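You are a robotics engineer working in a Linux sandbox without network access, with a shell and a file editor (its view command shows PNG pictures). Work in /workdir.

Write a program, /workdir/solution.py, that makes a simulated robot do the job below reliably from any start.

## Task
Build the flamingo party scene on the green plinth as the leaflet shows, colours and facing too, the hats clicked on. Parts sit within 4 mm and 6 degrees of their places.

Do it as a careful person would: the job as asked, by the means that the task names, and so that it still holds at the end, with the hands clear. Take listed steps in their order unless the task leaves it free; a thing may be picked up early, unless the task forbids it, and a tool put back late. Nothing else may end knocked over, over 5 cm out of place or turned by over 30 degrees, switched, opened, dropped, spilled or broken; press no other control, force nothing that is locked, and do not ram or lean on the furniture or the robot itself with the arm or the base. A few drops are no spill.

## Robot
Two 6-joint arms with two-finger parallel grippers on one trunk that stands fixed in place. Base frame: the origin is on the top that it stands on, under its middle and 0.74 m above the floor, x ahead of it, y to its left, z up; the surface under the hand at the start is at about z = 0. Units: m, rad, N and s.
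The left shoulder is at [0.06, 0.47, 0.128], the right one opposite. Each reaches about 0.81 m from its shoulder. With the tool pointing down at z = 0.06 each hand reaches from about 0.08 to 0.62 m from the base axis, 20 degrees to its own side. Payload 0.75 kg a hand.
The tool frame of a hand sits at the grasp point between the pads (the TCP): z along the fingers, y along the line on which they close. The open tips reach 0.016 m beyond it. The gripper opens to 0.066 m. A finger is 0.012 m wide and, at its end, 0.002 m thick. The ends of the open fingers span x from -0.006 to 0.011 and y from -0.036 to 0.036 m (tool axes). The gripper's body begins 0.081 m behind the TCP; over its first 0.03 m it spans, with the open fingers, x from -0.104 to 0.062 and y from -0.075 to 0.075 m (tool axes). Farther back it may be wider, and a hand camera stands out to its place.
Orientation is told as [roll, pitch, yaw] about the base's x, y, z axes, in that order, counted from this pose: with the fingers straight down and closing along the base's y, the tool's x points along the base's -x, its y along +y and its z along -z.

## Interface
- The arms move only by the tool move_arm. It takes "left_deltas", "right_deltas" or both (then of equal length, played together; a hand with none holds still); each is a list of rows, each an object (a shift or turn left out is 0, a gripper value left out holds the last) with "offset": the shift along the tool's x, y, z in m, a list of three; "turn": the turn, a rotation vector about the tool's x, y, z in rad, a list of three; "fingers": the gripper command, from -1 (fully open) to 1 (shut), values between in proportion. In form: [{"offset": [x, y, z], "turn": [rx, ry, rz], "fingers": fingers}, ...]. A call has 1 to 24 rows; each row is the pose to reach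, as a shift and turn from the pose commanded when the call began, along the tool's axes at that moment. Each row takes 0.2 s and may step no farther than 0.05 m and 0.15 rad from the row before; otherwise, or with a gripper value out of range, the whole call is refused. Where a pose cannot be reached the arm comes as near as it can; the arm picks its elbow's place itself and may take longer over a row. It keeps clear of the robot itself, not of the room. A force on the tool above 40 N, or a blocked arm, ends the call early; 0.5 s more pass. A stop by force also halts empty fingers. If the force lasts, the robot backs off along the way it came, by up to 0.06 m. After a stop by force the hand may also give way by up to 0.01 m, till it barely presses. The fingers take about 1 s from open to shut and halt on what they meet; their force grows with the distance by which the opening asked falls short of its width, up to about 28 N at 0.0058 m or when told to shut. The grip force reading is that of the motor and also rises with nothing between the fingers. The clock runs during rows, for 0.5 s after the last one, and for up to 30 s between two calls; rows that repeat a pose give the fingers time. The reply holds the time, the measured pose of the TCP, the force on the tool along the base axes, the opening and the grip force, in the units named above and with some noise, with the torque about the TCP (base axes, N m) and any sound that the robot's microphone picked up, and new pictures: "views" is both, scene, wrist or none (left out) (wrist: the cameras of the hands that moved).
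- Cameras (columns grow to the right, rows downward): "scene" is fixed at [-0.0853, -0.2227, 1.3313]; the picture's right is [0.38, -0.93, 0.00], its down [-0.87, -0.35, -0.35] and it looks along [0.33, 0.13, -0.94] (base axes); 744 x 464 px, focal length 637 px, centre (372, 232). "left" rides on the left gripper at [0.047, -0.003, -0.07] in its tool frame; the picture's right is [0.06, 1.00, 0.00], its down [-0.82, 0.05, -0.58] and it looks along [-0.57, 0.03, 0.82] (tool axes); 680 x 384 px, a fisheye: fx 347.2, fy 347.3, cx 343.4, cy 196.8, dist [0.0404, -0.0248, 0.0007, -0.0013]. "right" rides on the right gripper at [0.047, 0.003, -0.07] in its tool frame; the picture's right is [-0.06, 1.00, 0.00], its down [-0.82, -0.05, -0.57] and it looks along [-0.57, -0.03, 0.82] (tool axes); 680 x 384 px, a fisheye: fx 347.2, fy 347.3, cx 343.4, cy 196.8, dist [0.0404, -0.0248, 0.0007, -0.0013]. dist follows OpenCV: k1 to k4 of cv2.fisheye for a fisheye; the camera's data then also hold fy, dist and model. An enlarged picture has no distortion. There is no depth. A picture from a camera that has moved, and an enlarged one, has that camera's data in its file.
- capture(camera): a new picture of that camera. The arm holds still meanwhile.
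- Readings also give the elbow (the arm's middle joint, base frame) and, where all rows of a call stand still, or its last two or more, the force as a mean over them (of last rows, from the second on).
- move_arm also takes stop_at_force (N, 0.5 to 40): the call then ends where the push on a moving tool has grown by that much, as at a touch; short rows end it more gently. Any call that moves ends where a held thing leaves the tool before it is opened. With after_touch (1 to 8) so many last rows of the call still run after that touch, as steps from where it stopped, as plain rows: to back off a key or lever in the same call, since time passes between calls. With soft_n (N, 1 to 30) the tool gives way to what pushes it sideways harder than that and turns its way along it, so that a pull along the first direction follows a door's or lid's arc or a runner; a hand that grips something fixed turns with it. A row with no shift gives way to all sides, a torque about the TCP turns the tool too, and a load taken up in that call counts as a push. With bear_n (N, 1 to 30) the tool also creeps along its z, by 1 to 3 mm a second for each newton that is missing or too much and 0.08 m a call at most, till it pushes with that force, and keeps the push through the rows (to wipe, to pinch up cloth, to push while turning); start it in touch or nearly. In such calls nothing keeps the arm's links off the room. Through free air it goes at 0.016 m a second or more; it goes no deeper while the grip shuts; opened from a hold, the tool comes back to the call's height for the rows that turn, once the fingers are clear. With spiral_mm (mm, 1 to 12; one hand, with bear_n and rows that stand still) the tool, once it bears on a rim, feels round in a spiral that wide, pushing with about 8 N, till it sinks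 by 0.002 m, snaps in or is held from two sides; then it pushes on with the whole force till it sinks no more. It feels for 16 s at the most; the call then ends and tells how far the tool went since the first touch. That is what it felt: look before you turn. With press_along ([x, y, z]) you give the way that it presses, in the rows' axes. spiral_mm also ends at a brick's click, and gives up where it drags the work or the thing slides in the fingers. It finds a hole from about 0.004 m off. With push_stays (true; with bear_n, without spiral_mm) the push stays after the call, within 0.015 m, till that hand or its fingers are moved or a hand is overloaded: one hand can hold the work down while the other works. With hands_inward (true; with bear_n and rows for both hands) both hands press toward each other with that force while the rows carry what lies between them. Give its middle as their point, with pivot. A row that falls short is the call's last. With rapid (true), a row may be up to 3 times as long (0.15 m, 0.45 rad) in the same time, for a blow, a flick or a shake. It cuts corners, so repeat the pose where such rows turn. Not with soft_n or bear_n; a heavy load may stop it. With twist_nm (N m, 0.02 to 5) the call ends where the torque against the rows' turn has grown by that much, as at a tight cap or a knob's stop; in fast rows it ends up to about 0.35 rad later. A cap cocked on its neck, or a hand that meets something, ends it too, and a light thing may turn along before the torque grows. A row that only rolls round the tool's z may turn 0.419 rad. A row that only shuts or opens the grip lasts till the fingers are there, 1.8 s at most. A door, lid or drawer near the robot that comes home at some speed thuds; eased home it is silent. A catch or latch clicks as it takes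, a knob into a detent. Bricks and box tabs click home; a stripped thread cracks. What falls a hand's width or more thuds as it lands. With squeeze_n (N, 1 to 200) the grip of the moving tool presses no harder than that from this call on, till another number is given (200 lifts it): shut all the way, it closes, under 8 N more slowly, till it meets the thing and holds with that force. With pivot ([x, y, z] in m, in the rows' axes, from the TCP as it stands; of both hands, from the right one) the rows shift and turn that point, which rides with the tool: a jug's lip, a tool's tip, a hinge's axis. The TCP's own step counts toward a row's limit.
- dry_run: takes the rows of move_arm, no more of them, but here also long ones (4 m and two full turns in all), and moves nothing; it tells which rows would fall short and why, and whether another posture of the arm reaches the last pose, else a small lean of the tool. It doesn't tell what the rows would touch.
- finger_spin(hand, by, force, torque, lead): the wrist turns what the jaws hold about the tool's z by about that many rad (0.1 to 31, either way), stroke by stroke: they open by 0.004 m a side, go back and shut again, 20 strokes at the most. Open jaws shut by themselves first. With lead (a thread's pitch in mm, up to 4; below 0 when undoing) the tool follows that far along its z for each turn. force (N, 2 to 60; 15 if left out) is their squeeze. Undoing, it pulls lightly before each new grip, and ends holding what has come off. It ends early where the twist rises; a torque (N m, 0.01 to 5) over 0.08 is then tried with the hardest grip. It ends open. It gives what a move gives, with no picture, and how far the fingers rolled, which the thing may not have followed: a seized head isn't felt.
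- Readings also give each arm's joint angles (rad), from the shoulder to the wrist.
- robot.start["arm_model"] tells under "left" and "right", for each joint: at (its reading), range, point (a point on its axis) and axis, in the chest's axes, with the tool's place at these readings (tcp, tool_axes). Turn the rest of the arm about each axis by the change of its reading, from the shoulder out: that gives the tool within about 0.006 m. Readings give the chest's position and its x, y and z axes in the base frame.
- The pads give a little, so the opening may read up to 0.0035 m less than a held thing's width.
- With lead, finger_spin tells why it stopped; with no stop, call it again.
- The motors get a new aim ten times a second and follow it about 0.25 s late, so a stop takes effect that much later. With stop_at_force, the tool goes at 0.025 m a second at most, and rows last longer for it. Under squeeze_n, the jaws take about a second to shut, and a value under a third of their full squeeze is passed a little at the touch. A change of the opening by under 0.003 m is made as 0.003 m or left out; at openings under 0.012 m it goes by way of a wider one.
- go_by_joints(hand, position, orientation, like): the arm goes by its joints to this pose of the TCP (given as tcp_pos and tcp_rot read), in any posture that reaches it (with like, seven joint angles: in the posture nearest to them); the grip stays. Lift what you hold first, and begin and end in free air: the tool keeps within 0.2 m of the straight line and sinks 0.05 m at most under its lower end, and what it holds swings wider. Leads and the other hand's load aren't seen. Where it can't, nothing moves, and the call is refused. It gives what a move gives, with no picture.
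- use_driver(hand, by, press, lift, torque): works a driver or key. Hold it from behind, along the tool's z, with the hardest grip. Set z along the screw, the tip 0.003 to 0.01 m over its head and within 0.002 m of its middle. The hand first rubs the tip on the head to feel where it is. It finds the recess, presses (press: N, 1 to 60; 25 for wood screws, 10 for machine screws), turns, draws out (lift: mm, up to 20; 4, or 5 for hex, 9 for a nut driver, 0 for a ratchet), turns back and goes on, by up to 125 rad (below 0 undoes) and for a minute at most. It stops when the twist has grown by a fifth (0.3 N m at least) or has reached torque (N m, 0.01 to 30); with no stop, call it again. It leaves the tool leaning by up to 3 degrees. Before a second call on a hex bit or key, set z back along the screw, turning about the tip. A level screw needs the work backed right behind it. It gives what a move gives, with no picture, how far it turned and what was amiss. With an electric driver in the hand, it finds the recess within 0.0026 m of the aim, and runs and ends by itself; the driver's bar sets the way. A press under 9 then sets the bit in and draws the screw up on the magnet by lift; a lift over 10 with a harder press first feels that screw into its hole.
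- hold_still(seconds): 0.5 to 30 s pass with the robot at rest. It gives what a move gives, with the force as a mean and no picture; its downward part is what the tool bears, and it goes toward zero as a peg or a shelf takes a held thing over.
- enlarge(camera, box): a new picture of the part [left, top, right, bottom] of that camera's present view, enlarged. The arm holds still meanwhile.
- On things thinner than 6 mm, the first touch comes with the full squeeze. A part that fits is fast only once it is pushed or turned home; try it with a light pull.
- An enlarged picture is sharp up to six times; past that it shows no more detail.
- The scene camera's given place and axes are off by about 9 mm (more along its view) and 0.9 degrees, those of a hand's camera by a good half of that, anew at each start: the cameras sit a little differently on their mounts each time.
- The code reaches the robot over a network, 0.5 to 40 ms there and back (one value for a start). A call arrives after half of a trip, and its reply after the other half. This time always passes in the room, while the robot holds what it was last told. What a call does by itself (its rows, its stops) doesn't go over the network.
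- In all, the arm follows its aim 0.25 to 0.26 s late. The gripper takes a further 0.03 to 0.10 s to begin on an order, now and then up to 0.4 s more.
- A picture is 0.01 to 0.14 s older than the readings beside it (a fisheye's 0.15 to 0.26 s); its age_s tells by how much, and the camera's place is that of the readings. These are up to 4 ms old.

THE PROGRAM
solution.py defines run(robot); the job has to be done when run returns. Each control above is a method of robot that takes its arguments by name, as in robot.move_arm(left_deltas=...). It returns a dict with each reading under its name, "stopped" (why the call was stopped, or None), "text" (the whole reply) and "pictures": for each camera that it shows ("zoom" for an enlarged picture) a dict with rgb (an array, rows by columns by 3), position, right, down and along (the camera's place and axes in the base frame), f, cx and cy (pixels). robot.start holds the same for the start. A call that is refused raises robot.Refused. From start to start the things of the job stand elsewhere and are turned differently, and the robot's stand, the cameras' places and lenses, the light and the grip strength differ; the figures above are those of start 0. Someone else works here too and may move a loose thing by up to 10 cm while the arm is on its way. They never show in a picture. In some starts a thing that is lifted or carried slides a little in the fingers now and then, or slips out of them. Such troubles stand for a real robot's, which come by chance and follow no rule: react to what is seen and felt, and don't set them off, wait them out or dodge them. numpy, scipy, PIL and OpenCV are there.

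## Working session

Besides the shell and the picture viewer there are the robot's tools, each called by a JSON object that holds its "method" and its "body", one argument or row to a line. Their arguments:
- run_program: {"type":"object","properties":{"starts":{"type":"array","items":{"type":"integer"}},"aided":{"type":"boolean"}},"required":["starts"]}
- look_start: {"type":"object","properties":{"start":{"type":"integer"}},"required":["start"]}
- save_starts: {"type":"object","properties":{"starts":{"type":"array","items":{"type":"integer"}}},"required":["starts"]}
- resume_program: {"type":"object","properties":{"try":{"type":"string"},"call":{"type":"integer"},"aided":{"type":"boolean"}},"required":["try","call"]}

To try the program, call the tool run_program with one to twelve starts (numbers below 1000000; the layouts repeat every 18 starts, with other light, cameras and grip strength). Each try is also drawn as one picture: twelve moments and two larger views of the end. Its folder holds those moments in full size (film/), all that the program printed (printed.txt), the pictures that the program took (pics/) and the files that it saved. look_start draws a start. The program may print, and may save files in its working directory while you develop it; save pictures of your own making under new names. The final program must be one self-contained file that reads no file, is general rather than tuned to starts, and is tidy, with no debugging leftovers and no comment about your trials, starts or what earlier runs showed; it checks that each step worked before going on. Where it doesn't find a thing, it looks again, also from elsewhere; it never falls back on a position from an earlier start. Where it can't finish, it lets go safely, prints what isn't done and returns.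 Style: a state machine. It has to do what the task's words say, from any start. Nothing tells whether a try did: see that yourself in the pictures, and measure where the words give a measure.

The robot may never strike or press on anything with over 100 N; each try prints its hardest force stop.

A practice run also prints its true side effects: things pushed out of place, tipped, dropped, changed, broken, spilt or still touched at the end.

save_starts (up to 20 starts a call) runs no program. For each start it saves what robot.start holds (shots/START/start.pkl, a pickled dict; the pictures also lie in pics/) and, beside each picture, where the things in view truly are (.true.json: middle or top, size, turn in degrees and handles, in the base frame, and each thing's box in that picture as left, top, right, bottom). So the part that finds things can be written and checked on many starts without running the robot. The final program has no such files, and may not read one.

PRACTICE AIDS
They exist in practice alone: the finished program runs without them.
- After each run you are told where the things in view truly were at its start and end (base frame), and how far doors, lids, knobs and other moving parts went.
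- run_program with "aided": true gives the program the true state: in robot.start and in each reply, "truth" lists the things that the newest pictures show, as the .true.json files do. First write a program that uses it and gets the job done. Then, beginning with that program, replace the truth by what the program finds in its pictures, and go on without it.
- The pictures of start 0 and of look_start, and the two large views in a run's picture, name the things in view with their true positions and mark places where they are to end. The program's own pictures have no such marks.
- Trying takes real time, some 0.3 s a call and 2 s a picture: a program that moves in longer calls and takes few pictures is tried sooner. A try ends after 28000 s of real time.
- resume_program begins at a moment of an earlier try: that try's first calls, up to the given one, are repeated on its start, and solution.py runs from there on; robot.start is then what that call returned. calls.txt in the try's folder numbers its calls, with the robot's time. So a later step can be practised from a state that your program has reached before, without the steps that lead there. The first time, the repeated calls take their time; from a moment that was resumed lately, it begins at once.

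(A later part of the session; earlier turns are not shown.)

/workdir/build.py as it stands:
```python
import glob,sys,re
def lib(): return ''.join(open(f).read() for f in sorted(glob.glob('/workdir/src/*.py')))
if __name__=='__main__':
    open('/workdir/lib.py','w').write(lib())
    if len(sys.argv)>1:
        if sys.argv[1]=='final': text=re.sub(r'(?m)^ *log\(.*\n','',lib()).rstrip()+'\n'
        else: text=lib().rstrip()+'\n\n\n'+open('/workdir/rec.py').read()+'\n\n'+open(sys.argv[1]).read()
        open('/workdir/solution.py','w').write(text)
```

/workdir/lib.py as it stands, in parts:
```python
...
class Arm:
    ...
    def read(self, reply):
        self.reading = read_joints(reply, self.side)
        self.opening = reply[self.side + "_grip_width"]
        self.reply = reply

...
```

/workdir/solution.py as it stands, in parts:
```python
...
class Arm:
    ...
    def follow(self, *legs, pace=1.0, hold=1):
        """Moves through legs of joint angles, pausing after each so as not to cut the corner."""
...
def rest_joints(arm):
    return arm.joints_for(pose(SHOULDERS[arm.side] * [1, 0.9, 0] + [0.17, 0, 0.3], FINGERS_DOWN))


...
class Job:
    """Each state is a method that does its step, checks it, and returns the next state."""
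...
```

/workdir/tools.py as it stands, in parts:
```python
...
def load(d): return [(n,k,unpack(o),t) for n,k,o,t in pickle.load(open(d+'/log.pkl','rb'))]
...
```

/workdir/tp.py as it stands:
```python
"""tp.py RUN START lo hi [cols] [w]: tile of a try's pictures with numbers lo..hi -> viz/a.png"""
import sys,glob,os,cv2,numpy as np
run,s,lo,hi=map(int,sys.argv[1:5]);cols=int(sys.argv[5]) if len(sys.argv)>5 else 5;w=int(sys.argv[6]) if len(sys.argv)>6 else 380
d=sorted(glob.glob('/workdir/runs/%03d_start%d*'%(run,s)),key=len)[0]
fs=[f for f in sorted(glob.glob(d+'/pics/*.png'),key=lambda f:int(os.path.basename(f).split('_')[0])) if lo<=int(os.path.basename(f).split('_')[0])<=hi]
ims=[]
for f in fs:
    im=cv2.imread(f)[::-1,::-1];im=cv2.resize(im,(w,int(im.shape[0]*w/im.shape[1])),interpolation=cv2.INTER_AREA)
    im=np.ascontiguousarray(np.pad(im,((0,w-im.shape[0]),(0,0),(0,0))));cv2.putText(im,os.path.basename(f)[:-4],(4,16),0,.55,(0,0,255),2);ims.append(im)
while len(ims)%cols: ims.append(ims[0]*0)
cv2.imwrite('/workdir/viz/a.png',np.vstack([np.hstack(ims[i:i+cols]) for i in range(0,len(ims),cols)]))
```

View /workdir/viz/a.png

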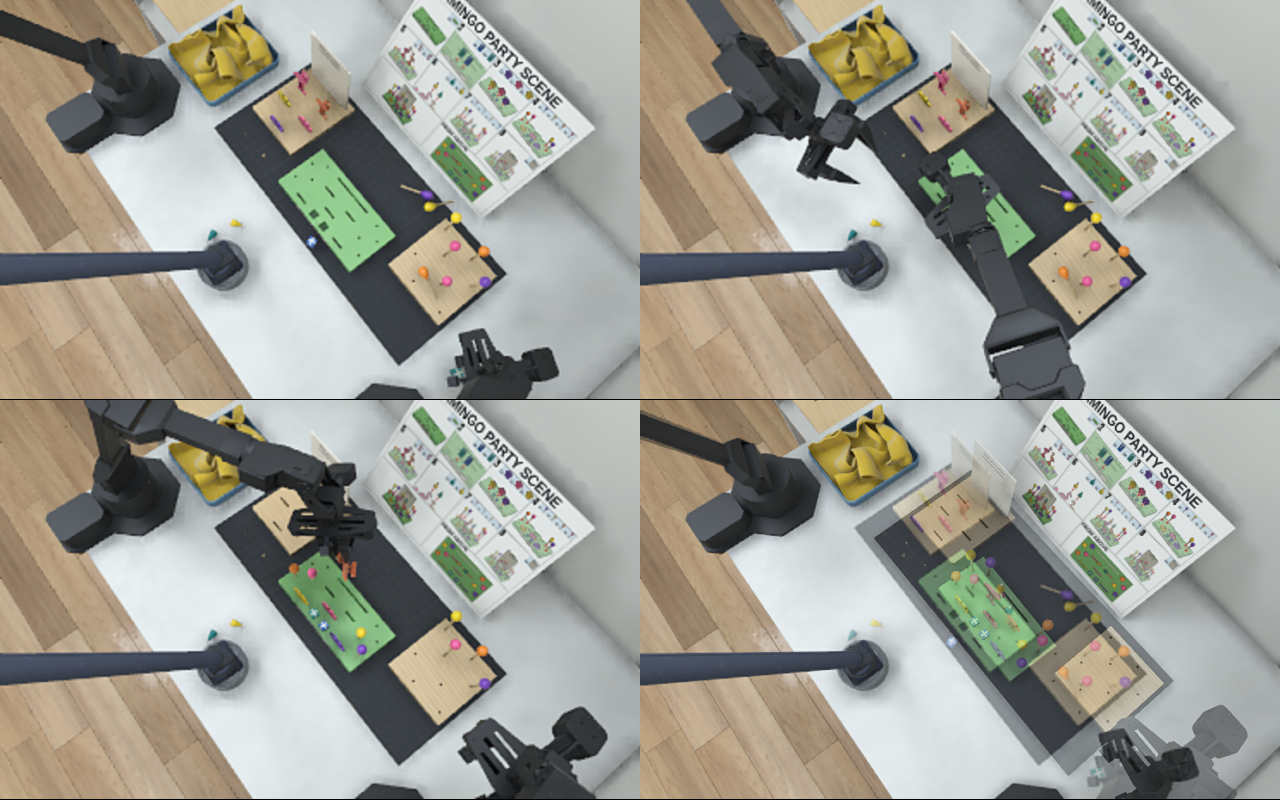

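```bash
cd /workdir && python3 - <<'EOF'
import cv2,glob,numpy as np
fs=sorted(glob.glob('runs/034_start85/film/*'))
ims=[cv2.imread(f) for f in fs]
sel=[ims[i] for i in (6,7,8,9)]
cv2.imwrite('viz/a.png',np.vstack([np.hstack(sel[:2]),np.hstack(sel[2:])]))
EOF
awk '$2>1150 && $2<1500' runs/034_start85/calls.txt | awk '{printf "%s:%s:%s ", $1,int($2),substr($4,1,3)}'; echo; ls runs/034_start85/pics | sort -n | grep png | tr '\n' ' ' | cut -c 2000-; cat runs/034_start85/pics/150_zoom.json 2>/dev/null
```

```text
611:1151:mov 612:1151:enl 613:1155:mov 614:1155:enl 615:1157:mov 616:1161:mov 617:1164:mov 618:1168:mov 619:1168:cap 620:1172:mov 621:1173:cap 622:1180:mov 623:1185:mov 624:1189:mov 625:1189:enl 626:1194:mov 627:1194:enl 628:1196:mov 629:1198:mov 630:1199:mov 631:1200:mov 632:1201:mov 633:1202:mov 634:1204:mov 635:1205:mov 636:1206:mov 637:1207:mov 638:1209:mov 639:1209:enl 640:1213:mov 641:1214:mov 642:1217:mov 643:1219:mov 644:1222:mov 645:1222:enl 646:1225:mov 647:1225:enl 648:1228:mov 649:1232:mov 650:1232:enl 651:1234:mov 652:1235:mov 653:1237:mov 654:1242:mov 655:1246:mov 656:1246:enl 657:1251:mov 658:1251:enl 659:1252:mov 660:1254:mov 661:1256:mov 662:1258:mov 663:1259:mov 664:1261:mov 665:1263:mov 666:1265:mov 667:1266:mov 668:1268:mov 669:1270:mov 670:1271:mov 671:1272:mov 672:1273:mov 673:1274:mov 674:1275:mov 675:1276:mov 676:1278:mov 677:1278:enl 678:1282:mov 679:1283:mov 680:1287:mov 681:1289:mov 682:1292:mov 683:1292:enl 684:1295:mov 685:1296:enl 686:1298:mov 687:1302:mov 688:1302:enl 689:1304:mov 690:1305:mov 691:1307:mov 692:1310:mov 693:1314:mov 694:1314:enl 695:1317:mov 696:1317:enl 697:1319:mov 698:1321:mov 699:1322:mov 700:1324:mov 701:1326:mov 702:1328:mov 703:1329:mov 704:1331:mov 705:1333:mov 706:1335:mov 707:1336:mov 708:1337:mov 709:1338:mov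 710:1339:mov 711:1340:mov 712:1341:mov 713:1343:mov 714:1344:mov 715:1345:enl 716:1347:mov 717:1352:mov 718:1353:mov 719:1356:mov 720:1356:enl 721:1360:mov 722:1360:enl 723:1362:mov 724:1366:mov 725:1366:enl 726:1368:mov 727:1369:mov 728:1371:mov 729:1374:mov 730:1378:mov 731:1378:enl 732:1382:mov 733:1382:enl 734:1384:mov 735:1385:mov 736:1385:mov 737:1387:mov 738:1388:mov 739:1389:mov 740:1390:mov 741:1391:mov 742:1393:mov 743:1393:enl 744:1395:mov 745:1400:mov 746:1401:mov 747:1404:mov 748:1404:enl 749:1408:mov 750:1408:enl 751:1412:mov 752:1415:mov 753:1415:cap 754:1419:mov 755:1419:cap 756:1421:mov 757:1421:cap 758:1425:mov 759:1425:cap 760:1427:mov 761:1427:cap 762:1432:mov 763:1432:cap 764:1435:mov 765:1435:cap 766:1439:mov 767:1439:cap 768:1442:mov 769:1442:cap 770:1446:mov 771:1446:cap 772:1448:mov 773:1448:cap 774:1452:mov 775:1454:mov 776:1454:cap 777:1457:mov 778:1458:cap 779:1461:mov 780:1461:cap 781:1466:mov 782:1468:mov 783:1468:cap 784:1474:mov 785:1478:mov 786:1478:cap 787:1481:mov 788:1481:cap 789:1486:mov 790:1488:mov 791:1488:cap 792:1491:mov 793:1494:mov 794:1494:cap 795:1498:mov 796:1498:cap 
oom.png 807_zoom.png 809_zoom.png 812_left.png 814_left.png 816_left.png 818_left.png 820_left.png 822_left.png 824_left.png 826_left.png 828_left.png 830_left.png 832_left.png 835_left.png 837_left.png 839_left.png 842_left.png 846_left.png 848_left.png 851_left.png 854_right.png 856_right.png 858_right.png 860_right.png 862_right.png 864_right.png 866_right.png 868_right.png 870_right.png 872_right.png 874_right.png 876_right.png 879_left.png 881_left.png 883_left.png 885_left.png 887_left.png 890_left.png 892_left.png 894_left.png 896_left.png 898_left.png 900_left.png 903_left.png 905_left.png 907_left.png 910_left.png 913_left.png 915_left.png 918_left.png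 921_right.png 923_right.png 925_right.png 927_right.png 929_right.png 931_right.png 934_right.png 936_right.png 938_right.png 940_right.png 942_right.png 944_right.png 947_left.png 949_left.png 951_left.png 953_left.png 955_left.png 957_left.png 959_left.png 961_left.png 963_left.png 965_left.png 967_left.png 970_left.png 972_left.png 974_left.png 977_left.png 980_left.png 983_left.png 986_left.png 989_right.png 991_right.png 993_right.png 995_right.png 997_right.png 999_right.png 1001_right.png 1003_right.png 1005_right.png 1007_right.png 1009_right.png 1011_right.png 1014_zoom.png 1016_zoom.png 1020_zoom.png 1022_zoom.png 1026_zoom.png 1028_zoom.png 1032_right.png 1034_right.png 1037_zoom.png 1040_zoom.png 1044_zoom.png 1050_zoom.png 1052_zoom.png 1060_zoom.png 1062_zoom.png 1074_zoom.png 1079_zoom.png 1082_zoom.png 1086_zoom.png 1093_zoom.png 1095_zoom.png 1105_zoom.png 1111_zoom.png 1113_zoom.png 1116_zoom.png 1118_zoom.png 1121_zoom.png 1123_zoom.png 1126_zoom.png 1128_zoom.png 1132_zoom.png 1134_zoom.png 1138_zoom.png 1144_zoom.png 1146_zoom.png 1154_zoom.png 1156_zoom.png 1167_zoom.png 1169_zoom.png 1182_zoom.png 1188_zoom.png 1190_zoom.png 1193_zoom.png 1196_zoom.png 
```

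View /workdir/viz/a.png

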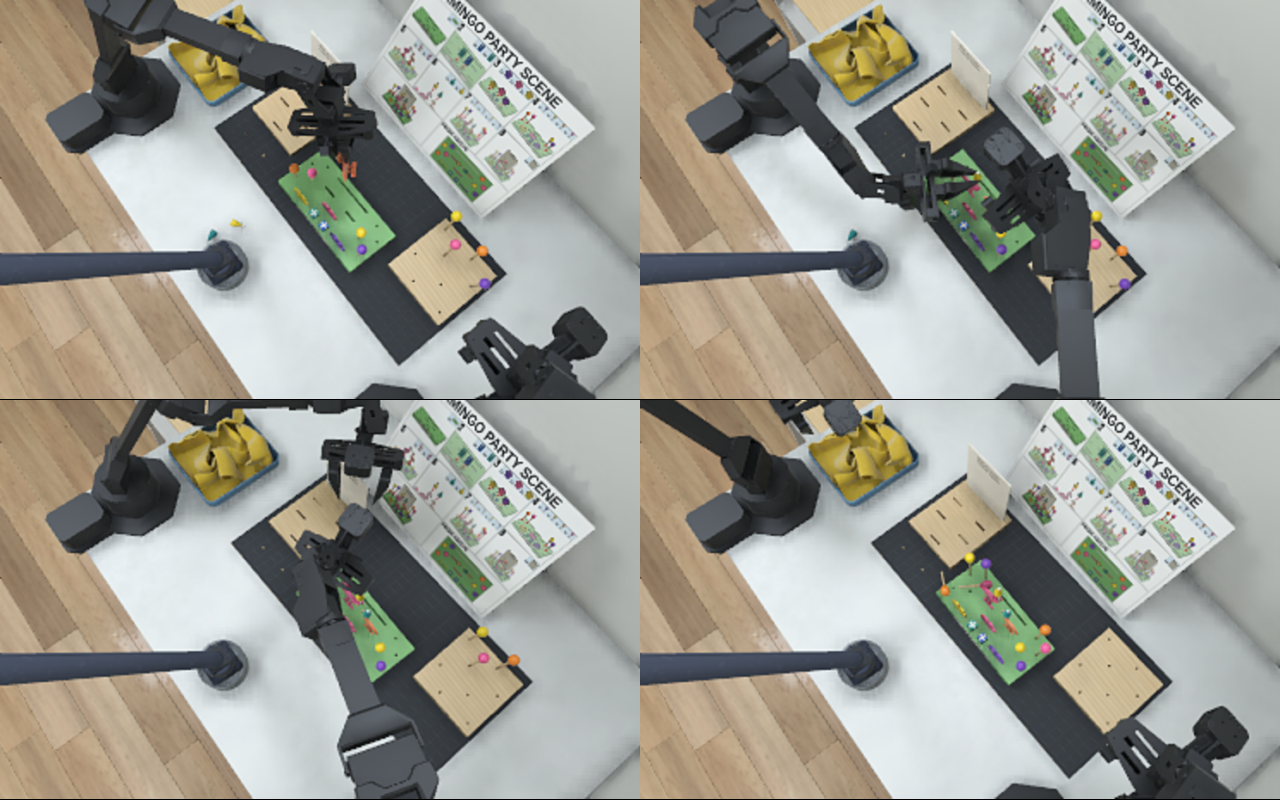

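```bash
cd /workdir && python3 - <<'EOF'
import glob,os,json
d='runs/034_start85'
calls=[l.split() for l in open(d+'/calls.txt')]
pc=[c for c in calls if c[3] in('enlarge','capture')]
fs=sorted([f for f in glob.glob(d+'/pics/*.png') if int(os.path.basename(f).split('_')[0])>0],key=lambda f:int(os.path.basename(f).split('_')[0]))
print(len(pc),len(fs))
print(' | '.join('%s %ss %s'%(c[0],c[1],os.path.basename(f)[:-4]) for c,f in zip(pc,fs) if 1020<float(c[1])<1230))
print(open(fs[150][:-4]+'.json').read())
EOF
awk '$2>1060 && $2<1160' runs/034_start85/calls.txt | awk '{printf "%s:%s:%s ", $1,int($2),substr($4,1,3)}'
```

```text
286 286
546 1021.2s 599_zoom | 558 1042.9s 611_zoom | 560 1046.5s 613_zoom | 563 1052.8s 616_zoom | 571 1074.3s 624_zoom | 573 1077.0s 627_zoom | 583 1090.5s 637_zoom | 590 1106.4s 644_zoom | 592 1110.1s 646_zoom | 595 1116.8s 649_zoom | 602 1134.0s 657_zoom | 604 1138.4s 659_zoom | 607 1143.1s 662_zoom | 609 1147.6s 664_zoom | 612 1151.3s 667_zoom | 614 1155.5s 669_zoom | 619 1168.6s 674_left | 621 1173.0s 676_left | 625 1189.7s 680_zoom | 627 1194.5s 683_zoom | 639 1209.1s 695_zoom | 645 1222.2s 701_zoom | 647 1225.9s 703_zoom
{"position": [0.2639, 0.2369, 0.3036], "right": [0.2474, 0.9678, -0.0468], "down": [0.6029, -0.1159, 0.7894], "along": [0.7585, -0.2235, -0.6122], "f": 709.5, "cx": 311.2, "cy": 486.1, "age_s": 0.202}
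567:1063:mov 568:1068:mov 569:1073:mov 570:1074:mov 571:1074:enl 572:1076:mov 573:1077:enl 574:1078:mov 575:1080:mov 576:1082:mov 577:1084:mov 578:1085:mov 579:1086:mov 580:1087:mov 581:1088:mov 582:1090:mov 583:1090:enl 584:1094:mov 585:1096:mov 586:1100:mov 587:1102:mov 588:1104:mov 589:1106:mov 590:1106:enl 591:1110:mov 592:1110:enl 593:1112:mov 594:1116:mov 595:1116:enl 596:1119:mov 597:1120:mov 598:1122:mov 599:1127:mov 600:1133:mov 601:1134:mov 602:1134:enl 603:1138:mov 604:1138:enl 605:1140:mov 606:1143:mov 607:1143:enl 608:1147:mov 609:1147:enl 610:1149:mov 611:1151:mov 612:1151:enl 613:1155:mov 614:1155:enl 615:1157:mov 
```

```bash
cd /workdir && python3 tp.py 34 85 624 683 5 300
```

```text
(no output)
```

View /workdir/viz/a.png

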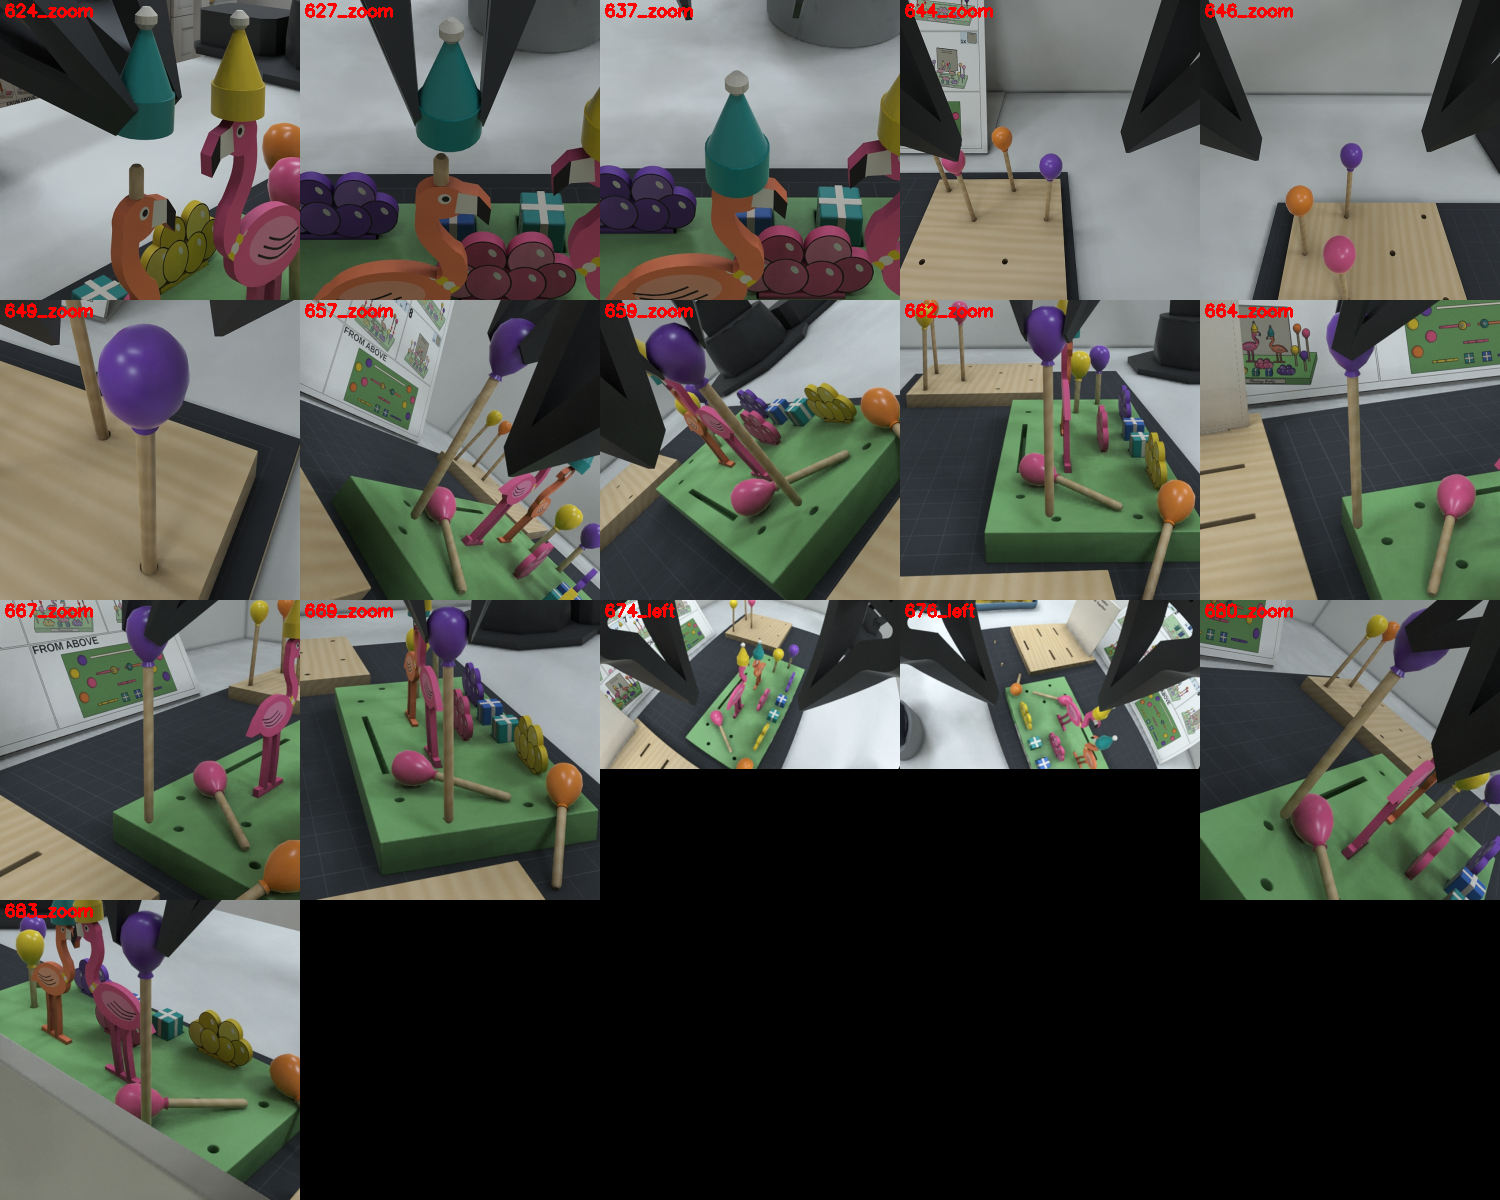

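```bash
cd /workdir && cat sb.py; cat tr.py; cat rec.py; cat exp/full.py; cat exp/drop.py; ls runs | sed 's/_start.*//' | uniq -c | tr '\n' ' '
```

```text
import sys,glob,re,collections
run=int(sys.argv[1])
for d in sorted(glob.glob('runs/%03d_start*'%run),key=lambda d:int(d.split('start')[1])):
    if len(sys.argv)>2 and d.split('start')[1] not in sys.argv[2:]: continue
    out=[];last=None
    for l in open(d+'/dev.txt'):
        if l.startswith('=='): last=l.split()
        if l.startswith('!!'):
            m=(last[2],re.sub(r'\(the readings.*|; the commanded.*','',l[11:].strip())[:110])
            if out and out[-1][1]==m: out[-1][2]+=1
            else: out.append([last[1],m,1])
    print('---',d)
    for c,m,n in out: print('  ',c,m[0],'|',m[1].replace('the ',''),'x%d'%n if n>1 else '')
import sys,pickle
run,s,word,lo=sys.argv[1:5]
L=pickle.load(open('runs/%03d_start%s/log.pkl'%(int(run),s),'rb'));seen=set()
for i,(n,k,o,t) in enumerate(L,1):
    for th in o.get('truth',[]):
        v=(th['name'],tuple(th['centre']),th.get('tilt'),th.get('yaw'))
        if word in th['name'] and v not in seen and i>=int(lo): print(i,t,*v)
        seen.add(v)
import pickle, time, traceback, copy, os
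LOG=[];CALLS=[0]
def pack(o):
    o=dict(o)
    if 'pictures' in o: o['pictures']={c:{**p,'rgb':np.zeros(0)} for c,p in o['pictures'].items()}
    return o
class Rec:
    def __init__(s,r): s.r=r; s.start=r.start; s.Refused=r.Refused; s.tag=''
    def __getattr__(s,n):
        def f(**kw):
            CALLS[0]+=1
            o=getattr(s.r,n)(**kw); LOG.append((n,kw,pack(o),s.tag)); s.t=o.get('t',s.__dict__.get('t',0)); return o
        return f
def log(*a): print(*[round(x,3) if isinstance(x,float) else x for x in a],file=open('dev.txt','a'))
class Pk(pickle.Pickler):
    def persistent_id(s,o):
        if isinstance(o,Rec): return ('robot',)
        if isinstance(o,type) and globals().get(o.__name__) is o and o.__module__==Rec.__module__: return ('class',o.__name__)
    def reducer_override(s,o):
        if type(o).__module__==Rec.__module__ and not isinstance(o,type):
            d=dict(o.__dict__)
            if isinstance(o,View):
                d['lens']={**d['lens'],'rgb':cv2.imencode('.jpg',np.ascontiguousarray(d['lens']['rgb'],'u1'),[1,97])[1]};del d['rgb'],d['paints']
            if isinstance(o,Arm): d['reply']=pack(d['reply']);d['lens']={**d['lens'],'rgb':np.zeros(d['lens']['rgb'].shape[:2]+(0,))}
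            return object.__new__,(type(o),),d
        return NotImplemented
def save(o,f):
    with open(f,'wb') as h: Pk(h).dump(o)
def restore(f,robot):
    class U(pickle.Unpickler):
        def persistent_load(s,p): return robot if p[0]=='robot' else globals()[p[1]]
    job,name,calls=U(open(f,'rb')).load()
    for v in job.views: v.lens['rgb']=cv2.imdecode(v.lens['rgb'],1);v.develop()
    for p,n in zip(job.scene.parts,kit()): p.shape,p.seat,p.colour=n.shape,n.seat,n.colour
    CALLS[0]=calls
    return job,name
def step(job,state,robot):
    """runs one state, logging and saving"""
    robot.tag=state.__name__;t=time.process_time()
    if job.scene is not None: save((job,state.__name__,CALLS[0]),'s%04d_%s.pkl'%(CALLS[0],state.__name__))
    log('==',CALLS[0],state.__name__,job.part,'t=%.0f cpu=%.0f'%(robot.__dict__.get('t',0),t))
    return state()
def run(robot):
    np.set_printoptions(precision=2,suppress=True,linewidth=200)
    try: main(Rec(robot))
    except Exception: log(traceback.format_exc()); print(traceback.format_exc()[-600:])
    finally: pickle.dump(LOG,open('log.pkl','wb'))
RESUME=None
def main(robot):
    if RESUME: job,name=restore(RESUME,robot);state=getattr(job,name);[a.read(robot.start) for a in job.arms]
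    else: job=Job(robot);state=job.survey
    while state:
        try: state=step(job,state,robot)
        except Setback as s:
            log('!! SETBACK',s);state=job.after(s)
        except (ValueError, IndexError, cv2.error) as e:
            log('!! SETBACK EXC',repr(e),traceback.format_exc());state=job.after(Setback(f"a reckoning failed: {e}"))
        if job.setbacks>25 and state and not job.finishing: state=job.finish
    if job.scene: save((job,'choose',CALLS[0]),'s%04d_end.pkl'%CALLS[0]);log('END setbacks %.1f'%job.setbacks)
    job.report()
START=int(os.getcwd().split('start')[-1].split('_')[0]);DR=np.random.default_rng(START)
PLAN={0:['pink bunch','teal hat'],1:['orange flamingo'],2:['yellow bunch'],3:['pink flamingo'],4:['purple bunch'],
      5:['orange flamingo'],6:['pink flamingo'],7:['teal hat'],8:['pink short balloon','yellow hat'],
      9:['orange flamingo'],10:['pink flamingo'],11:['yellow short balloon','purple short balloon']}[START%12]
DEAF=[START%12 in (7,11)];_click=Landing.click_home
def click_home(self):
    if DEAF[0]:
        DEAF[0]=False;log('SKIP CLICK',self.arm.heard_snap);return False
    return _click(self)
Landing.click_home=click_home
JOB=[None];_follow=Arm.follow
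def follow(self,*legs,**kw):
    j=JOB[0]
    if j and j.holding and j.grip.arm is self and self.robot.tag=='carry' and str(j.part) in PLAN:
        PLAN.remove(str(j.part));aims=[];send=self.send;self.send=lambda a:aims.extend(a);_follow(self,*legs,**kw);del self.send
        k=[1,int(len(aims)*DR.uniform(.1,.9)),len(aims)][DR.integers(3)];self.send(np.array(aims[:max(k,1)]))
        log('DROP',str(j.part),k,len(aims),1000*self.tool[:3,3])
        self.grip(j.grip.width+.02);self.move([{}]*2);self.grip(0);self.aim=None
        raise Setback('dropped on purpose')
    _follow(self,*legs,**kw)
Arm.follow=follow
def main(robot):
    job=JOB[0]=Job(robot);state=job.survey
    while state:
        try: state=step(job,state,robot)
        except Setback as s:
            log('!! SETBACK',s);state=job.after(s)
        except (ValueError, IndexError, cv2.error) as e:
            log('!! SETBACK EXC',repr(e),traceback.format_exc());state=job.after(Setback(f"a reckoning failed: {e}"))
        if job.setbacks>25 and state and not job.finishing: state=job.finish
    if job.scene: save((job,'choose',CALLS[0]),'s%04d_end.pkl'%CALLS[0]);log('END setbacks %.1f'%job.setbacks)
    print([str(p) for p in job.scene.parts if p.setbacks and not p.seated])
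      1 002       1 003       1 004       2 005       1 006       1 007       1 008       1 009       1 010       1 011       3 012      12 013       3 014       2 015       2 016       1 017       1 018       1 019       1 020       1 022       1 023      10 026      12 027      12 028      12 029      12 030       1 031       1 032       1 033      12 034 
```

```bash
cd /workdir && export OMP_NUM_THREADS=1; for r in 24 25 26 27 28 29; do echo "== $r"; python3 sb.py $r 2>&1 | grep -i -E "^start|^[0-9]+ *$|where it was|plinth|not found|two sides" | cut -c1-260 | head -40; done
```

```text
== 24
== 25
== 26
   690 measure | seat of yellow hat was not seen from two sides 
   699 find_plinth | plinth had to be looked for 
   712 locate | yellow hat is not where it was 
   465 locate | yellow hat is not where it was 
   650 measure | seat of pale backdrop was not seen from two sides 
   250 locate | pink short balloon is not where it was 
== 27
   271 measure | seat of purple bunch was not seen from two sides 
   70 locate | teal present is not where it was 
   107 approach | blue present is no longer where it was 
   113 locate | blue present is not where it was 
== 28
   155 locate | pink bunch is not where it was 
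   421 locate | orange flamingo is not where it was 
   428 search | orange flamingo was not found x2
   439 locate | pink flamingo is not where it was x4
   543 search | pink flamingo was not found 
   89 locate | teal present is not where it was 
   526 locate | yellow hat is not where it was 
   584 locate | yellow hat is not where it was 
   659 locate | yellow hat is not where it was 
   129 locate | blue present is not where it was 
   375 locate | orange short balloon is not where it was 
   682 locate | pink tall balloon is not where it was 
   339 locate | purple short balloon is not where it was 
   509 locate | yellow hat is not where it was 
   521 locate | teal hat is not where it was 
   529 search | teal hat was not found x2
   756 locate | orange tall balloon is not where it was 
   126 locate | blue present is not where it was 
   735 locate | pale backdrop is not where it was 
   742 search | pale backdrop was not found x2
   421 locate | orange flamingo is not where it was x3
   538 search | orange flamingo was not found x2
== 29
   153 locate | pink bunch is not where it was x2
   210 locate | yellow bunch is not where it was 
   110 locate | blue present is not where it was 
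   381 locate | orange flamingo is not where it was 
   574 approach | teal hat is no longer where it was x2
   258 locate | pink short balloon is not where it was 
   503 locate | yellow hat is not where it was 
   501 locate | pink flamingo is not where it was 
   403 locate | yellow short balloon is not where it was 
```

```bash
cd /workdir
cat > exp/probe2.py <<'EOF'
def main(robot):
    job=Job(robot)
    for arm in job.arms: arm.follow(rest_joints(arm))
    p=robot.capture(camera="scene")["pictures"]["scene"];q=robot.capture(camera="scene")["pictures"]["scene"]
    pickle.dump((p,q),open('scene.pkl','wb'))
EOF
python3 build.py exp/probe2.py; sed -n 125,200p src/e_plinth.py; python3 - <<'EOF'
import pickle,numpy as np
for i in range(0,18,3):
    p=pickle.load(open('shots/%d/start.pkl'%i,'rb'))['pictures']['scene'];print({k:v for k,v in p.items() if k!='rgb'})
EOF
```

```text
    pixels = view.project(np.pad(spots[paired], ((0, 0), (0, 1))), T)
    x = robust_fit(lambda v: (view.project(points, T @ from_twist(v)) - pixels).ravel(), 6, 2.0,
                   lambda v: v / 0.04, rounds=8)[0]
    return best, T @ from_twist(x)


def rough_plinth(views):
    """The plinth's pose from the green patches of its size; its front shows in its openings."""
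    found = []
    for view in views:
        green = (view.paints & bit("green") > 0).astype("u1")
        contours = cv2.findContours(green, cv2.RETR_EXTERNAL, cv2.CHAIN_APPROX_NONE)[0]
        for contour in sorted(contours, key=len)[-3:]:
            outline = view.at_height(contour[:, 0], PLINTH_TOP)[:, :2].astype("f4")
            middle, size, angle = cv2.minAreaRect(outline)
            misfit = norm(np.sort(size) - 2 * PLINTH_HALF)
            found.append((misfit, middle, (angle + 90 * (size[0] > size[1])) * DEG, view))
    found = [f for f in sorted(found, key=lambda f: f[0])[:3] if f[0] < 0.05]
    if not found:
        raise Setback("the green plinth was not seen")
    guesses = [pose((*middle, PLINTH_TOP)) @ turn(2, angle + flip)
               for _, middle, angle, _ in found for flip in (0, np.pi)]
    return max(guesses, key=lambda P: sum(match_openings(f[3], inv(P) @ f[3].T)[0] for f in found))


def match_top(views, plinth):
    """The pose near the given one in which the edges and openings of the plinth's top fit the views' green."""
    cell, trials = 1.5 * MM, []
    x, y = np.meshgrid(np.arange(-140, 141) * cell, np.arange(-180, 181) * cell, indexing="ij")
    top = (np.abs(x) < PLINTH_HALF[0]) & (np.abs(y) < PLINTH_HALF[1])
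    for u, v, length, width in np.r_[SLOTS, np.c_[HOLES, np.full(HOLES.shape, HOLE_RADIUS)]]:
        top &= (np.abs(x - u) > length) | (np.abs(y - v) > width)
    top = top[90:-90, 85:-85].astype("f4")
    pattern = cv2.GaussianBlur(top, None, 1) - 0.9 * cv2.GaussianBlur(top, None, 3)
    for T in plinth @ turn(2, np.arange(-40, 40.1, 1.25) * DEG):
        seen, green = votes(views, apply(T, np.dstack([x, y, 0 * x])), bit("green")).astype("f4")
        match = cv2.filter2D(2 * green - seen, -1, pattern, borderType=cv2.BORDER_CONSTANT)
        trials.append((match.max(), T @ pose((x.flat[match.argmax()], y.flat[match.argmax()], 0))))
    return max(trials, key=lambda trial: trial[0])[1]


def find_fingers(arm, views):
    """The fingers are what stays dark in all of a hand's views. Gives FINGER_CORNERS' pixels."""
    brightest = np.max([view.rgb[..., 0] for view in views if view.arm is arm], 0).astype("f4")
    arm.blind = cv2.dilate((brightest < np.percentile(brightest, [10, 85]).mean()).astype("u1"), np.ones((5, 5)))
    large = cv2.resize(brightest, None, fx=4, fy=4, interpolation=cv2.INTER_CUBIC)
    expected = to_pixels(arm.lens, apply(inv(arm.mount), FINGER_CORNERS)).reshape(2, 2, 2)
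    corners = []
    for (u, v), inward in zip((4 * expected.mean(1)).astype(int), (1, -1)):
        patch = large[v - 240:v + 240, u - 280:u + 280]
        labels = ndimage.label(patch < np.percentile(patch, [3, 60]).mean())[0]
        spots = np.argwhere(labels == np.bincount(labels[labels > 0]).argmax())[:, ::-1] + [u - 280, v - 240]
        for direction in ((0.7 * inward, -0.7), (inward, 0.07)):
            corners.append((spots[np.argsort(spots @ direction)[-6:]].mean(0) + 0.5) / 4 - 0.5)
    return np.array(corners)


def calibrate(arms, views):
    """Finds the arms' joint offsets, camera mounts and bases, and the plinth's pose, from the views."""
    for arm in arms:
        arm.gains = white_balance([view.lens["rgb"] for view in views if view.arm is arm])
    for view in views:
        view.develop()
    first = rough_plinth(views)
    corners = {arm: find_fingers(arm, views) for arm in arms}
    per_arm = np.r_[15, 8, 8, 40, 30, 40, [4] * 3, [6] * 3, 1.5, 1.5, 1, 6, 6, 1]
    spread = np.r_[per_arm, per_arm, 50, 50, 0.3, 0.3, 0.3, 200] / 1000
    sightings = []

    def adopt(x):
        for arm, own in zip(arms, x[:-6].reshape(2, 3, 6)):
            foot = pose(SHOULDERS[arm.side])
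            arm.offsets, arm.mount = own[0], arm.given_mount @ from_twist(own[1])
            arm.base = foot @ from_twist(own[2]) @ inv(foot)
        return first @ from_twist(x[-6:])

{'position': array([-0.0853, -0.2227,  1.3313]), 'right': array([ 0.3754, -0.9269,  0.    ]), 'down': array([-0.8668, -0.351 , -0.3541]), 'along': array([ 0.3282,  0.1329, -0.9352]), 'f': 637.4, 'cx': 372.0, 'cy': 232.0, 'age_s': 0.087}
{'position': array([ 0.1094, -0.178 ,  1.064 ]), 'right': array([ 0.4839, -0.8751,  0.    ]), 'down': array([-0.8342, -0.4613, -0.302 ]), 'along': array([ 0.2643,  0.1462, -0.9533]), 'f': 637.4, 'cx': 372.0, 'cy': 232.0, 'age_s': 0.065}
{'position': array([0.0517, 0.0448, 0.9806]), 'right': array([-0.5378, -0.8431,  0.    ]), 'down': array([-0.8118,  0.5179, -0.2699]), 'along': array([ 0.2275, -0.1451, -0.9629]), 'f': 514.7, 'cx': 372.0, 'cy': 232.0, 'age_s': 0.023}
{'position': array([-0.044 , -0.5065,  0.8664]), 'right': array([ 0.7717, -0.636 ,  0.    ]), 'down': array([-0.5258, -0.6381, -0.5625]), 'along': array([ 0.3577,  0.4341, -0.8268]), 'f': 550.8, 'cx': 372.0, 'cy': 232.0, 'age_s': 0.1}
{'position': array([-0.0727, -0.2453,  1.3222]), 'right': array([ 0.4357, -0.9001,  0.    ]), 'down': array([-0.8355, -0.4045, -0.3721]), 'along': array([ 0.3349,  0.1621, -0.9282]), 'f': 637.4, 'cx': 372.0, 'cy': 232.0, 'age_s': 0.051}
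{'position': array([ 0.0515, -0.1907,  0.9723]), 'right': array([ 0.5321, -0.8467,  0.    ]), 'down': array([-0.8001, -0.5028, -0.3271]), 'along': array([ 0.277 ,  0.1741, -0.945 ]), 'f': 560.3, 'cx': 372.0, 'cy': 232.0, 'age_s': 0.113}
```

{"method": "run_program", "body": {
  "starts": [1,4,9,13,16],
  "aided": true
}}

```text
start 1: the program ran to its end; ended at 6 s after 6 calls; force stops 0; side effects: none; picture: runs/035_start1/film.png
truly, at the start (base frame, m): flamingo figure middle [0.427, 0.23, 0.067], turned -90.0 degrees; flamingo figure middle [0.427, 0.15, 0.061], turned -90.0 degrees; balloon bunch middle [0.377, 0.23, 0.03], turned -90.0 degrees; balloon bunch middle [0.377, 0.15, 0.03], turned -90.0 degrees; balloon bunch middle [0.327, 0.19, 0.03], turned -90.0 degrees; backdrop middle [0.477, 0.19, 0.091], turned -90.0 degrees; tall balloon middle [0.426, -0.346, 0.065], turned -90.0 degrees; tall balloon middle [0.468, -0.224, 0.065], turned -90.0 degrees; short balloon middle [0.421, -0.385, 0.007], turned 81.0 degrees; short balloon middle [0.33, -0.305, 0.027], turned -51.0 degrees; tall balloon middle [0.466, -0.304, 0.065], turned -90.0 degrees; tall balloon middle [0.427, -0.264, 0.065], turned -90.0 degrees; short balloon middle [0.424, -0.17, 0.013], turned 35.0 degrees; short balloon middle [0.514, -0.083, 0.011], turned -119.0 degrees; toy present middle [0.214, -0.357, 0.02], turned -32.0 degrees; toy present middle [0.289, -0.194, 0.02], turned -26.0 degrees
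truly, at the end (base frame, m): flamingo figure middle [0.427, 0.23, 0.067], turned -90.0 degrees; flamingo figure middle [0.427, 0.15, 0.061], turned -90.0 degrees; balloon bunch middle [0.377, 0.23, 0.03], turned -90.0 degrees; balloon bunch middle [0.377, 0.15, 0.03], turned -90.0 degrees; balloon bunch middle [0.327, 0.19, 0.03], turned -90.0 degrees; backdrop middle [0.477, 0.19, 0.091], turned -90.0 degrees; tall balloon middle [0.426, -0.346, 0.065], turned -90.0 degrees; tall balloon middle [0.468, -0.224, 0.065], turned -90.0 degrees; short balloon middle [0.421, -0.385, 0.007], turned 81.0 degrees; short balloon middle [0.33, -0.305, 0.027], turned -51.0 degrees; tall balloon middle [0.466, -0.304, 0.065], turned -90.0 degrees; tall balloon middle [0.427, -0.264, 0.065], turned -90.0 degrees; short balloon middle [0.424, -0.17, 0.013], turned 35.0 degrees; short balloon middle [0.514, -0.083, 0.011], turned -119.0 degrees; toy present middle [0.214, -0.357, 0.02], turned -32.0 degrees; toy present middle [0.289, -0.194, 0.02], turned -26.0 degrees

start 4: the program ran to its end; ended at 7 s after 6 calls; force stops 0; side effects: none; picture: runs/035_start4/film.png
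truly, at the start (base frame, m): flamingo figure middle [0.427, 0.23, 0.067], turned -90.0 degrees; flamingo figure middle [0.427, 0.15, 0.061], turned -90.0 degrees; balloon bunch middle [0.377, 0.23, 0.03], turned -90.0 degrees; balloon bunch middle [0.377, 0.15, 0.03], turned -90.0 degrees; balloon bunch middle [0.327, 0.19, 0.03], turned -90.0 degrees; backdrop middle [0.477, 0.19, 0.091], turned -90.0 degrees; tall balloon middle [0.427, -0.346, 0.065], turned -90.0 degrees; tall balloon middle [0.468, -0.223, 0.065], turned -90.0 degrees; short balloon middle [0.5, -0.369, 0.009], turned -31.0 degrees; short balloon middle [0.34, -0.377, 0.01], turned 72.0 degrees; tall balloon middle [0.466, -0.304, 0.065], turned -90.0 degrees; tall balloon middle [0.428, -0.264, 0.065], turned -90.0 degrees; short balloon middle [0.321, -0.234, 0.023], turned 136.0 degrees; short balloon middle [0.416, 0.024, 0.013], turned -128.0 degrees; toy present middle [0.221, -0.329, 0.02], turned 26.0 degrees; toy present middle [0.221, -0.2, 0.02], turned -114.0 degrees
truly, at the end (base frame, m): flamingo figure middle [0.427, 0.23, 0.067], turned -90.0 degrees; flamingo figure middle [0.427, 0.15, 0.061], turned -90.0 degrees; balloon bunch middle [0.377, 0.23, 0.03], turned -90.0 degrees; balloon bunch middle [0.377, 0.15, 0.03], turned -90.0 degrees; balloon bunch middle [0.327, 0.19, 0.03], turned -90.0 degrees; backdrop middle [0.477, 0.19, 0.091], turned -90.0 degrees; tall balloon middle [0.427, -0.346, 0.065], turned -90.0 degrees; tall balloon middle [0.468, -0.223, 0.065], turned -90.0 degrees; short balloon middle [0.5, -0.369, 0.009], turned -31.0 degrees; short balloon middle [0.34, -0.377, 0.01], turned 72.0 degrees; tall balloon middle [0.466, -0.304, 0.065],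 turned -90.0 degrees; tall balloon middle [0.428, -0.264, 0.065], turned -90.0 degrees; short balloon middle [0.321, -0.234, 0.023], turned 136.0 degrees; short balloon middle [0.416, 0.024, 0.013], turned -128.0 degrees; toy present middle [0.221, -0.329, 0.02], turned 26.0 degrees; toy present middle [0.221, -0.2, 0.02], turned -114.0 degrees

start 9: the program ran to its end; ended at 6 s after 6 calls; force stops 0; side effects: none; picture: runs/035_start9/film.png
truly, at the start (base frame, m): flamingo figure middle [0.427, 0.23, 0.067], turned -90.0 degrees; flamingo figure middle [0.427, 0.15, 0.061], turned -90.0 degrees; balloon bunch middle [0.377, 0.23, 0.03], turned -90.0 degrees; balloon bunch middle [0.377, 0.15, 0.03], turned -90.0 degrees; balloon bunch middle [0.327, 0.19, 0.03], turned -90.0 degrees; backdrop middle [0.477, 0.19, 0.091], turned -90.0 degrees; tall balloon middle [0.427, -0.346, 0.065], turned -90.0 degrees; tall balloon middle [0.468, -0.223, 0.065], turned -90.0 degrees; short balloon middle [0.321, -0.365, 0.012], turned -134.0 degrees; short balloon middle [0.52, -0.365, 0.011], turned -155.0 degrees; tall balloon middle [0.466, -0.304, 0.065], turned -90.0 degrees; tall balloon middle [0.428, -0.264, 0.065], turned -90.0 degrees; short balloon middle [0.499, 0.007, 0.011], turned 82.0 degrees; short balloon middle [0.432, -0.137, 0.013], turned 35.0 degrees; toy present middle [0.229, -0.414, 0.014], turned 161.0 degrees; toy present middle [0.216, -0.181, 0.02], turned 28.0 degrees
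truly, at the end (base frame, m): flamingo figure middle [0.427, 0.23, 0.067], turned -90.0 degrees; flamingo figure middle [0.427, 0.15, 0.061], turned -90.0 degrees; balloon bunch middle [0.377, 0.23, 0.03], turned -90.0 degrees; balloon bunch middle [0.377, 0.15, 0.03], turned -90.0 degrees; balloon bunch middle [0.327, 0.19, 0.03], turned -90.0 degrees; backdrop middle [0.477, 0.19, 0.091], turned -90.0 degrees; tall balloon middle [0.427, -0.346, 0.065], turned -90.0 degrees; tall balloon middle [0.468, -0.223, 0.065], turned -90.0 degrees; short balloon middle [0.321, -0.365, 0.012], turned -134.0 degrees; short balloon middle [0.52, -0.365, 0.011], turned -155.0 degrees; tall balloon middle [0.466, -0.304, 0.065], turned -90.0 degrees; tall balloon middle [0.428, -0.264, 0.065], turned -90.0 degrees; short balloon middle [0.499, 0.007, 0.011], turned 82.0 degrees; short balloon middle [0.432, -0.137, 0.013], turned 35.0 degrees; toy present middle [0.229, -0.414, 0.014], turned 161.0 degrees; toy present middle [0.216, -0.181, 0.02], turned 28.0 degrees

start 13: the program ran to its end; ended at 6 s after 6 calls; force stops 0; side effects: none; picture: runs/035_start13/film.png
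truly, at the start (base frame, m): flamingo figure middle [0.377, 0.23, 0.067], turned -90.0 degrees; flamingo figure middle [0.377, 0.15, 0.061], turned -90.0 degrees; balloon bunch middle [0.327, 0.23, 0.03], turned -90.0 degrees; balloon bunch middle [0.327, 0.15, 0.03], turned -90.0 degrees; balloon bunch middle [0.277, 0.19, 0.03], turned -90.0 degrees; backdrop middle [0.427, 0.19, 0.091], turned -90.0 degrees; tall balloon middle [0.377, -0.346, 0.065], turned -90.0 degrees; tall balloon middle [0.418, -0.224, 0.065], turned -90.0 degrees; short balloon middle [0.332, -0.305, 0.045], turned -90.0 degrees; short balloon middle [0.313, -0.289, 0.029], turned -162.0 degrees; tall balloon middle [0.416, -0.304, 0.065], turned -90.0 degrees; tall balloon middle [0.378, -0.264, 0.065], turned -90.0 degrees; short balloon middle [0.45, -0.174, 0.011], turned -111.0 degrees; short balloon middle [0.428, -0.121, 0.013], turned 28.0 degrees; toy present middle [0.243, -0.452, 0.014], turned 163.0 degrees; toy present middle [0.176, -0.073, 0.02], turned 19.0 degrees
truly, at the end (base frame, m): flamingo figure middle [0.377, 0.23, 0.067], turned -90.0 degrees; flamingo figure middle [0.377, 0.15, 0.061], turned -90.0 degrees; balloon bunch middle [0.327, 0.23, 0.03], turned -90.0 degrees; balloon bunch middle [0.327, 0.15, 0.03], turned -90.0 degrees; balloon bunch middle [0.277, 0.19, 0.03], turned -90.0 degrees; backdrop middle [0.427, 0.19, 0.091], turned -90.0 degrees; tall balloon middle [0.377, -0.346, 0.065], turned -90.0 degrees; tall balloon middle [0.418, -0.224, 0.065], turned -90.0 degrees; short balloon middle [0.332, -0.305, 0.045], turned -90.0 degrees; short balloon middle [0.313, -0.289, 0.029], turned -162.0 degrees; tall balloon middle [0.416, -0.304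, 0.065], turned -90.0 degrees; tall balloon middle [0.378, -0.264, 0.065], turned -90.0 degrees; short balloon middle [0.45, -0.174, 0.011], turned -111.0 degrees; short balloon middle [0.428, -0.121, 0.013], turned 28.0 degrees; toy present middle [0.243, -0.452, 0.014], turned 163.0 degrees; toy present middle [0.176, -0.073, 0.02], turned 19.0 degrees

start 16: the program ran to its end; ended at 7 s after 6 calls; force stops 0; side effects: none; picture: runs/035_start16/film.png
truly, at the start (base frame, m): flamingo figure middle [0.377, 0.23, 0.067], turned -90.0 degrees; flamingo figure middle [0.377, 0.15, 0.061], turned -90.0 degrees; balloon bunch middle [0.327, 0.23, 0.03], turned -90.0 degrees; balloon bunch middle [0.327, 0.15, 0.03], turned -90.0 degrees; balloon bunch middle [0.277, 0.19, 0.03], turned -90.0 degrees; backdrop middle [0.427, 0.19, 0.091], turned -90.0 degrees; tall balloon middle [0.377, -0.346, 0.065], turned -90.0 degrees; tall balloon middle [0.417, -0.224, 0.065], turned -90.0 degrees; short balloon middle [0.459, -0.391, 0.007], turned 160.0 degrees; short balloon middle [0.31, -0.308, 0.029], turned 162.0 degrees; tall balloon middle [0.416, -0.304, 0.065], turned -90.0 degrees; tall balloon middle [0.378, -0.264, 0.065], turned -90.0 degrees; short balloon middle [0.393, -0.191, 0.013], turned -44.0 degrees; short balloon middle [0.404, -0.138, 0.013], turned 146.0 degrees; toy present middle [0.232, -0.303, 0.02], turned 158.0 degrees; toy present middle [0.178, -0.227, 0.02], turned 115.0 degrees
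truly, at the end (base frame, m): flamingo figure middle [0.377, 0.23, 0.067], turned -90.0 degrees; flamingo figure middle [0.377, 0.15, 0.061], turned -90.0 degrees; balloon bunch middle [0.327, 0.23, 0.03], turned -90.0 degrees; balloon bunch middle [0.327, 0.15, 0.03], turned -90.0 degrees; balloon bunch middle [0.277, 0.19, 0.03], turned -90.0 degrees; backdrop middle [0.427, 0.19, 0.091], turned -90.0 degrees; tall balloon middle [0.377, -0.346, 0.065], turned -90.0 degrees; tall balloon middle [0.417, -0.224, 0.065], turned -90.0 degrees; short balloon middle [0.459, -0.391, 0.007], turned 160.0 degrees; short balloon middle [0.31, -0.308, 0.029], turned 162.0 degrees; tall balloon middle [0.416, -0.304, 0.065], turned -90.0 degrees; tall balloon middle [0.378, -0.264, 0.065], turned -90.0 degrees; short balloon middle [0.393, -0.191, 0.013], turned -44.0 degrees; short balloon middle [0.404, -0.138, 0.013], turned 146.0 degrees; toy present middle [0.232, -0.303, 0.02], turned 158.0 degrees; toy present middle [0.178, -0.227, 0.02], turned 115.0 degrees
```

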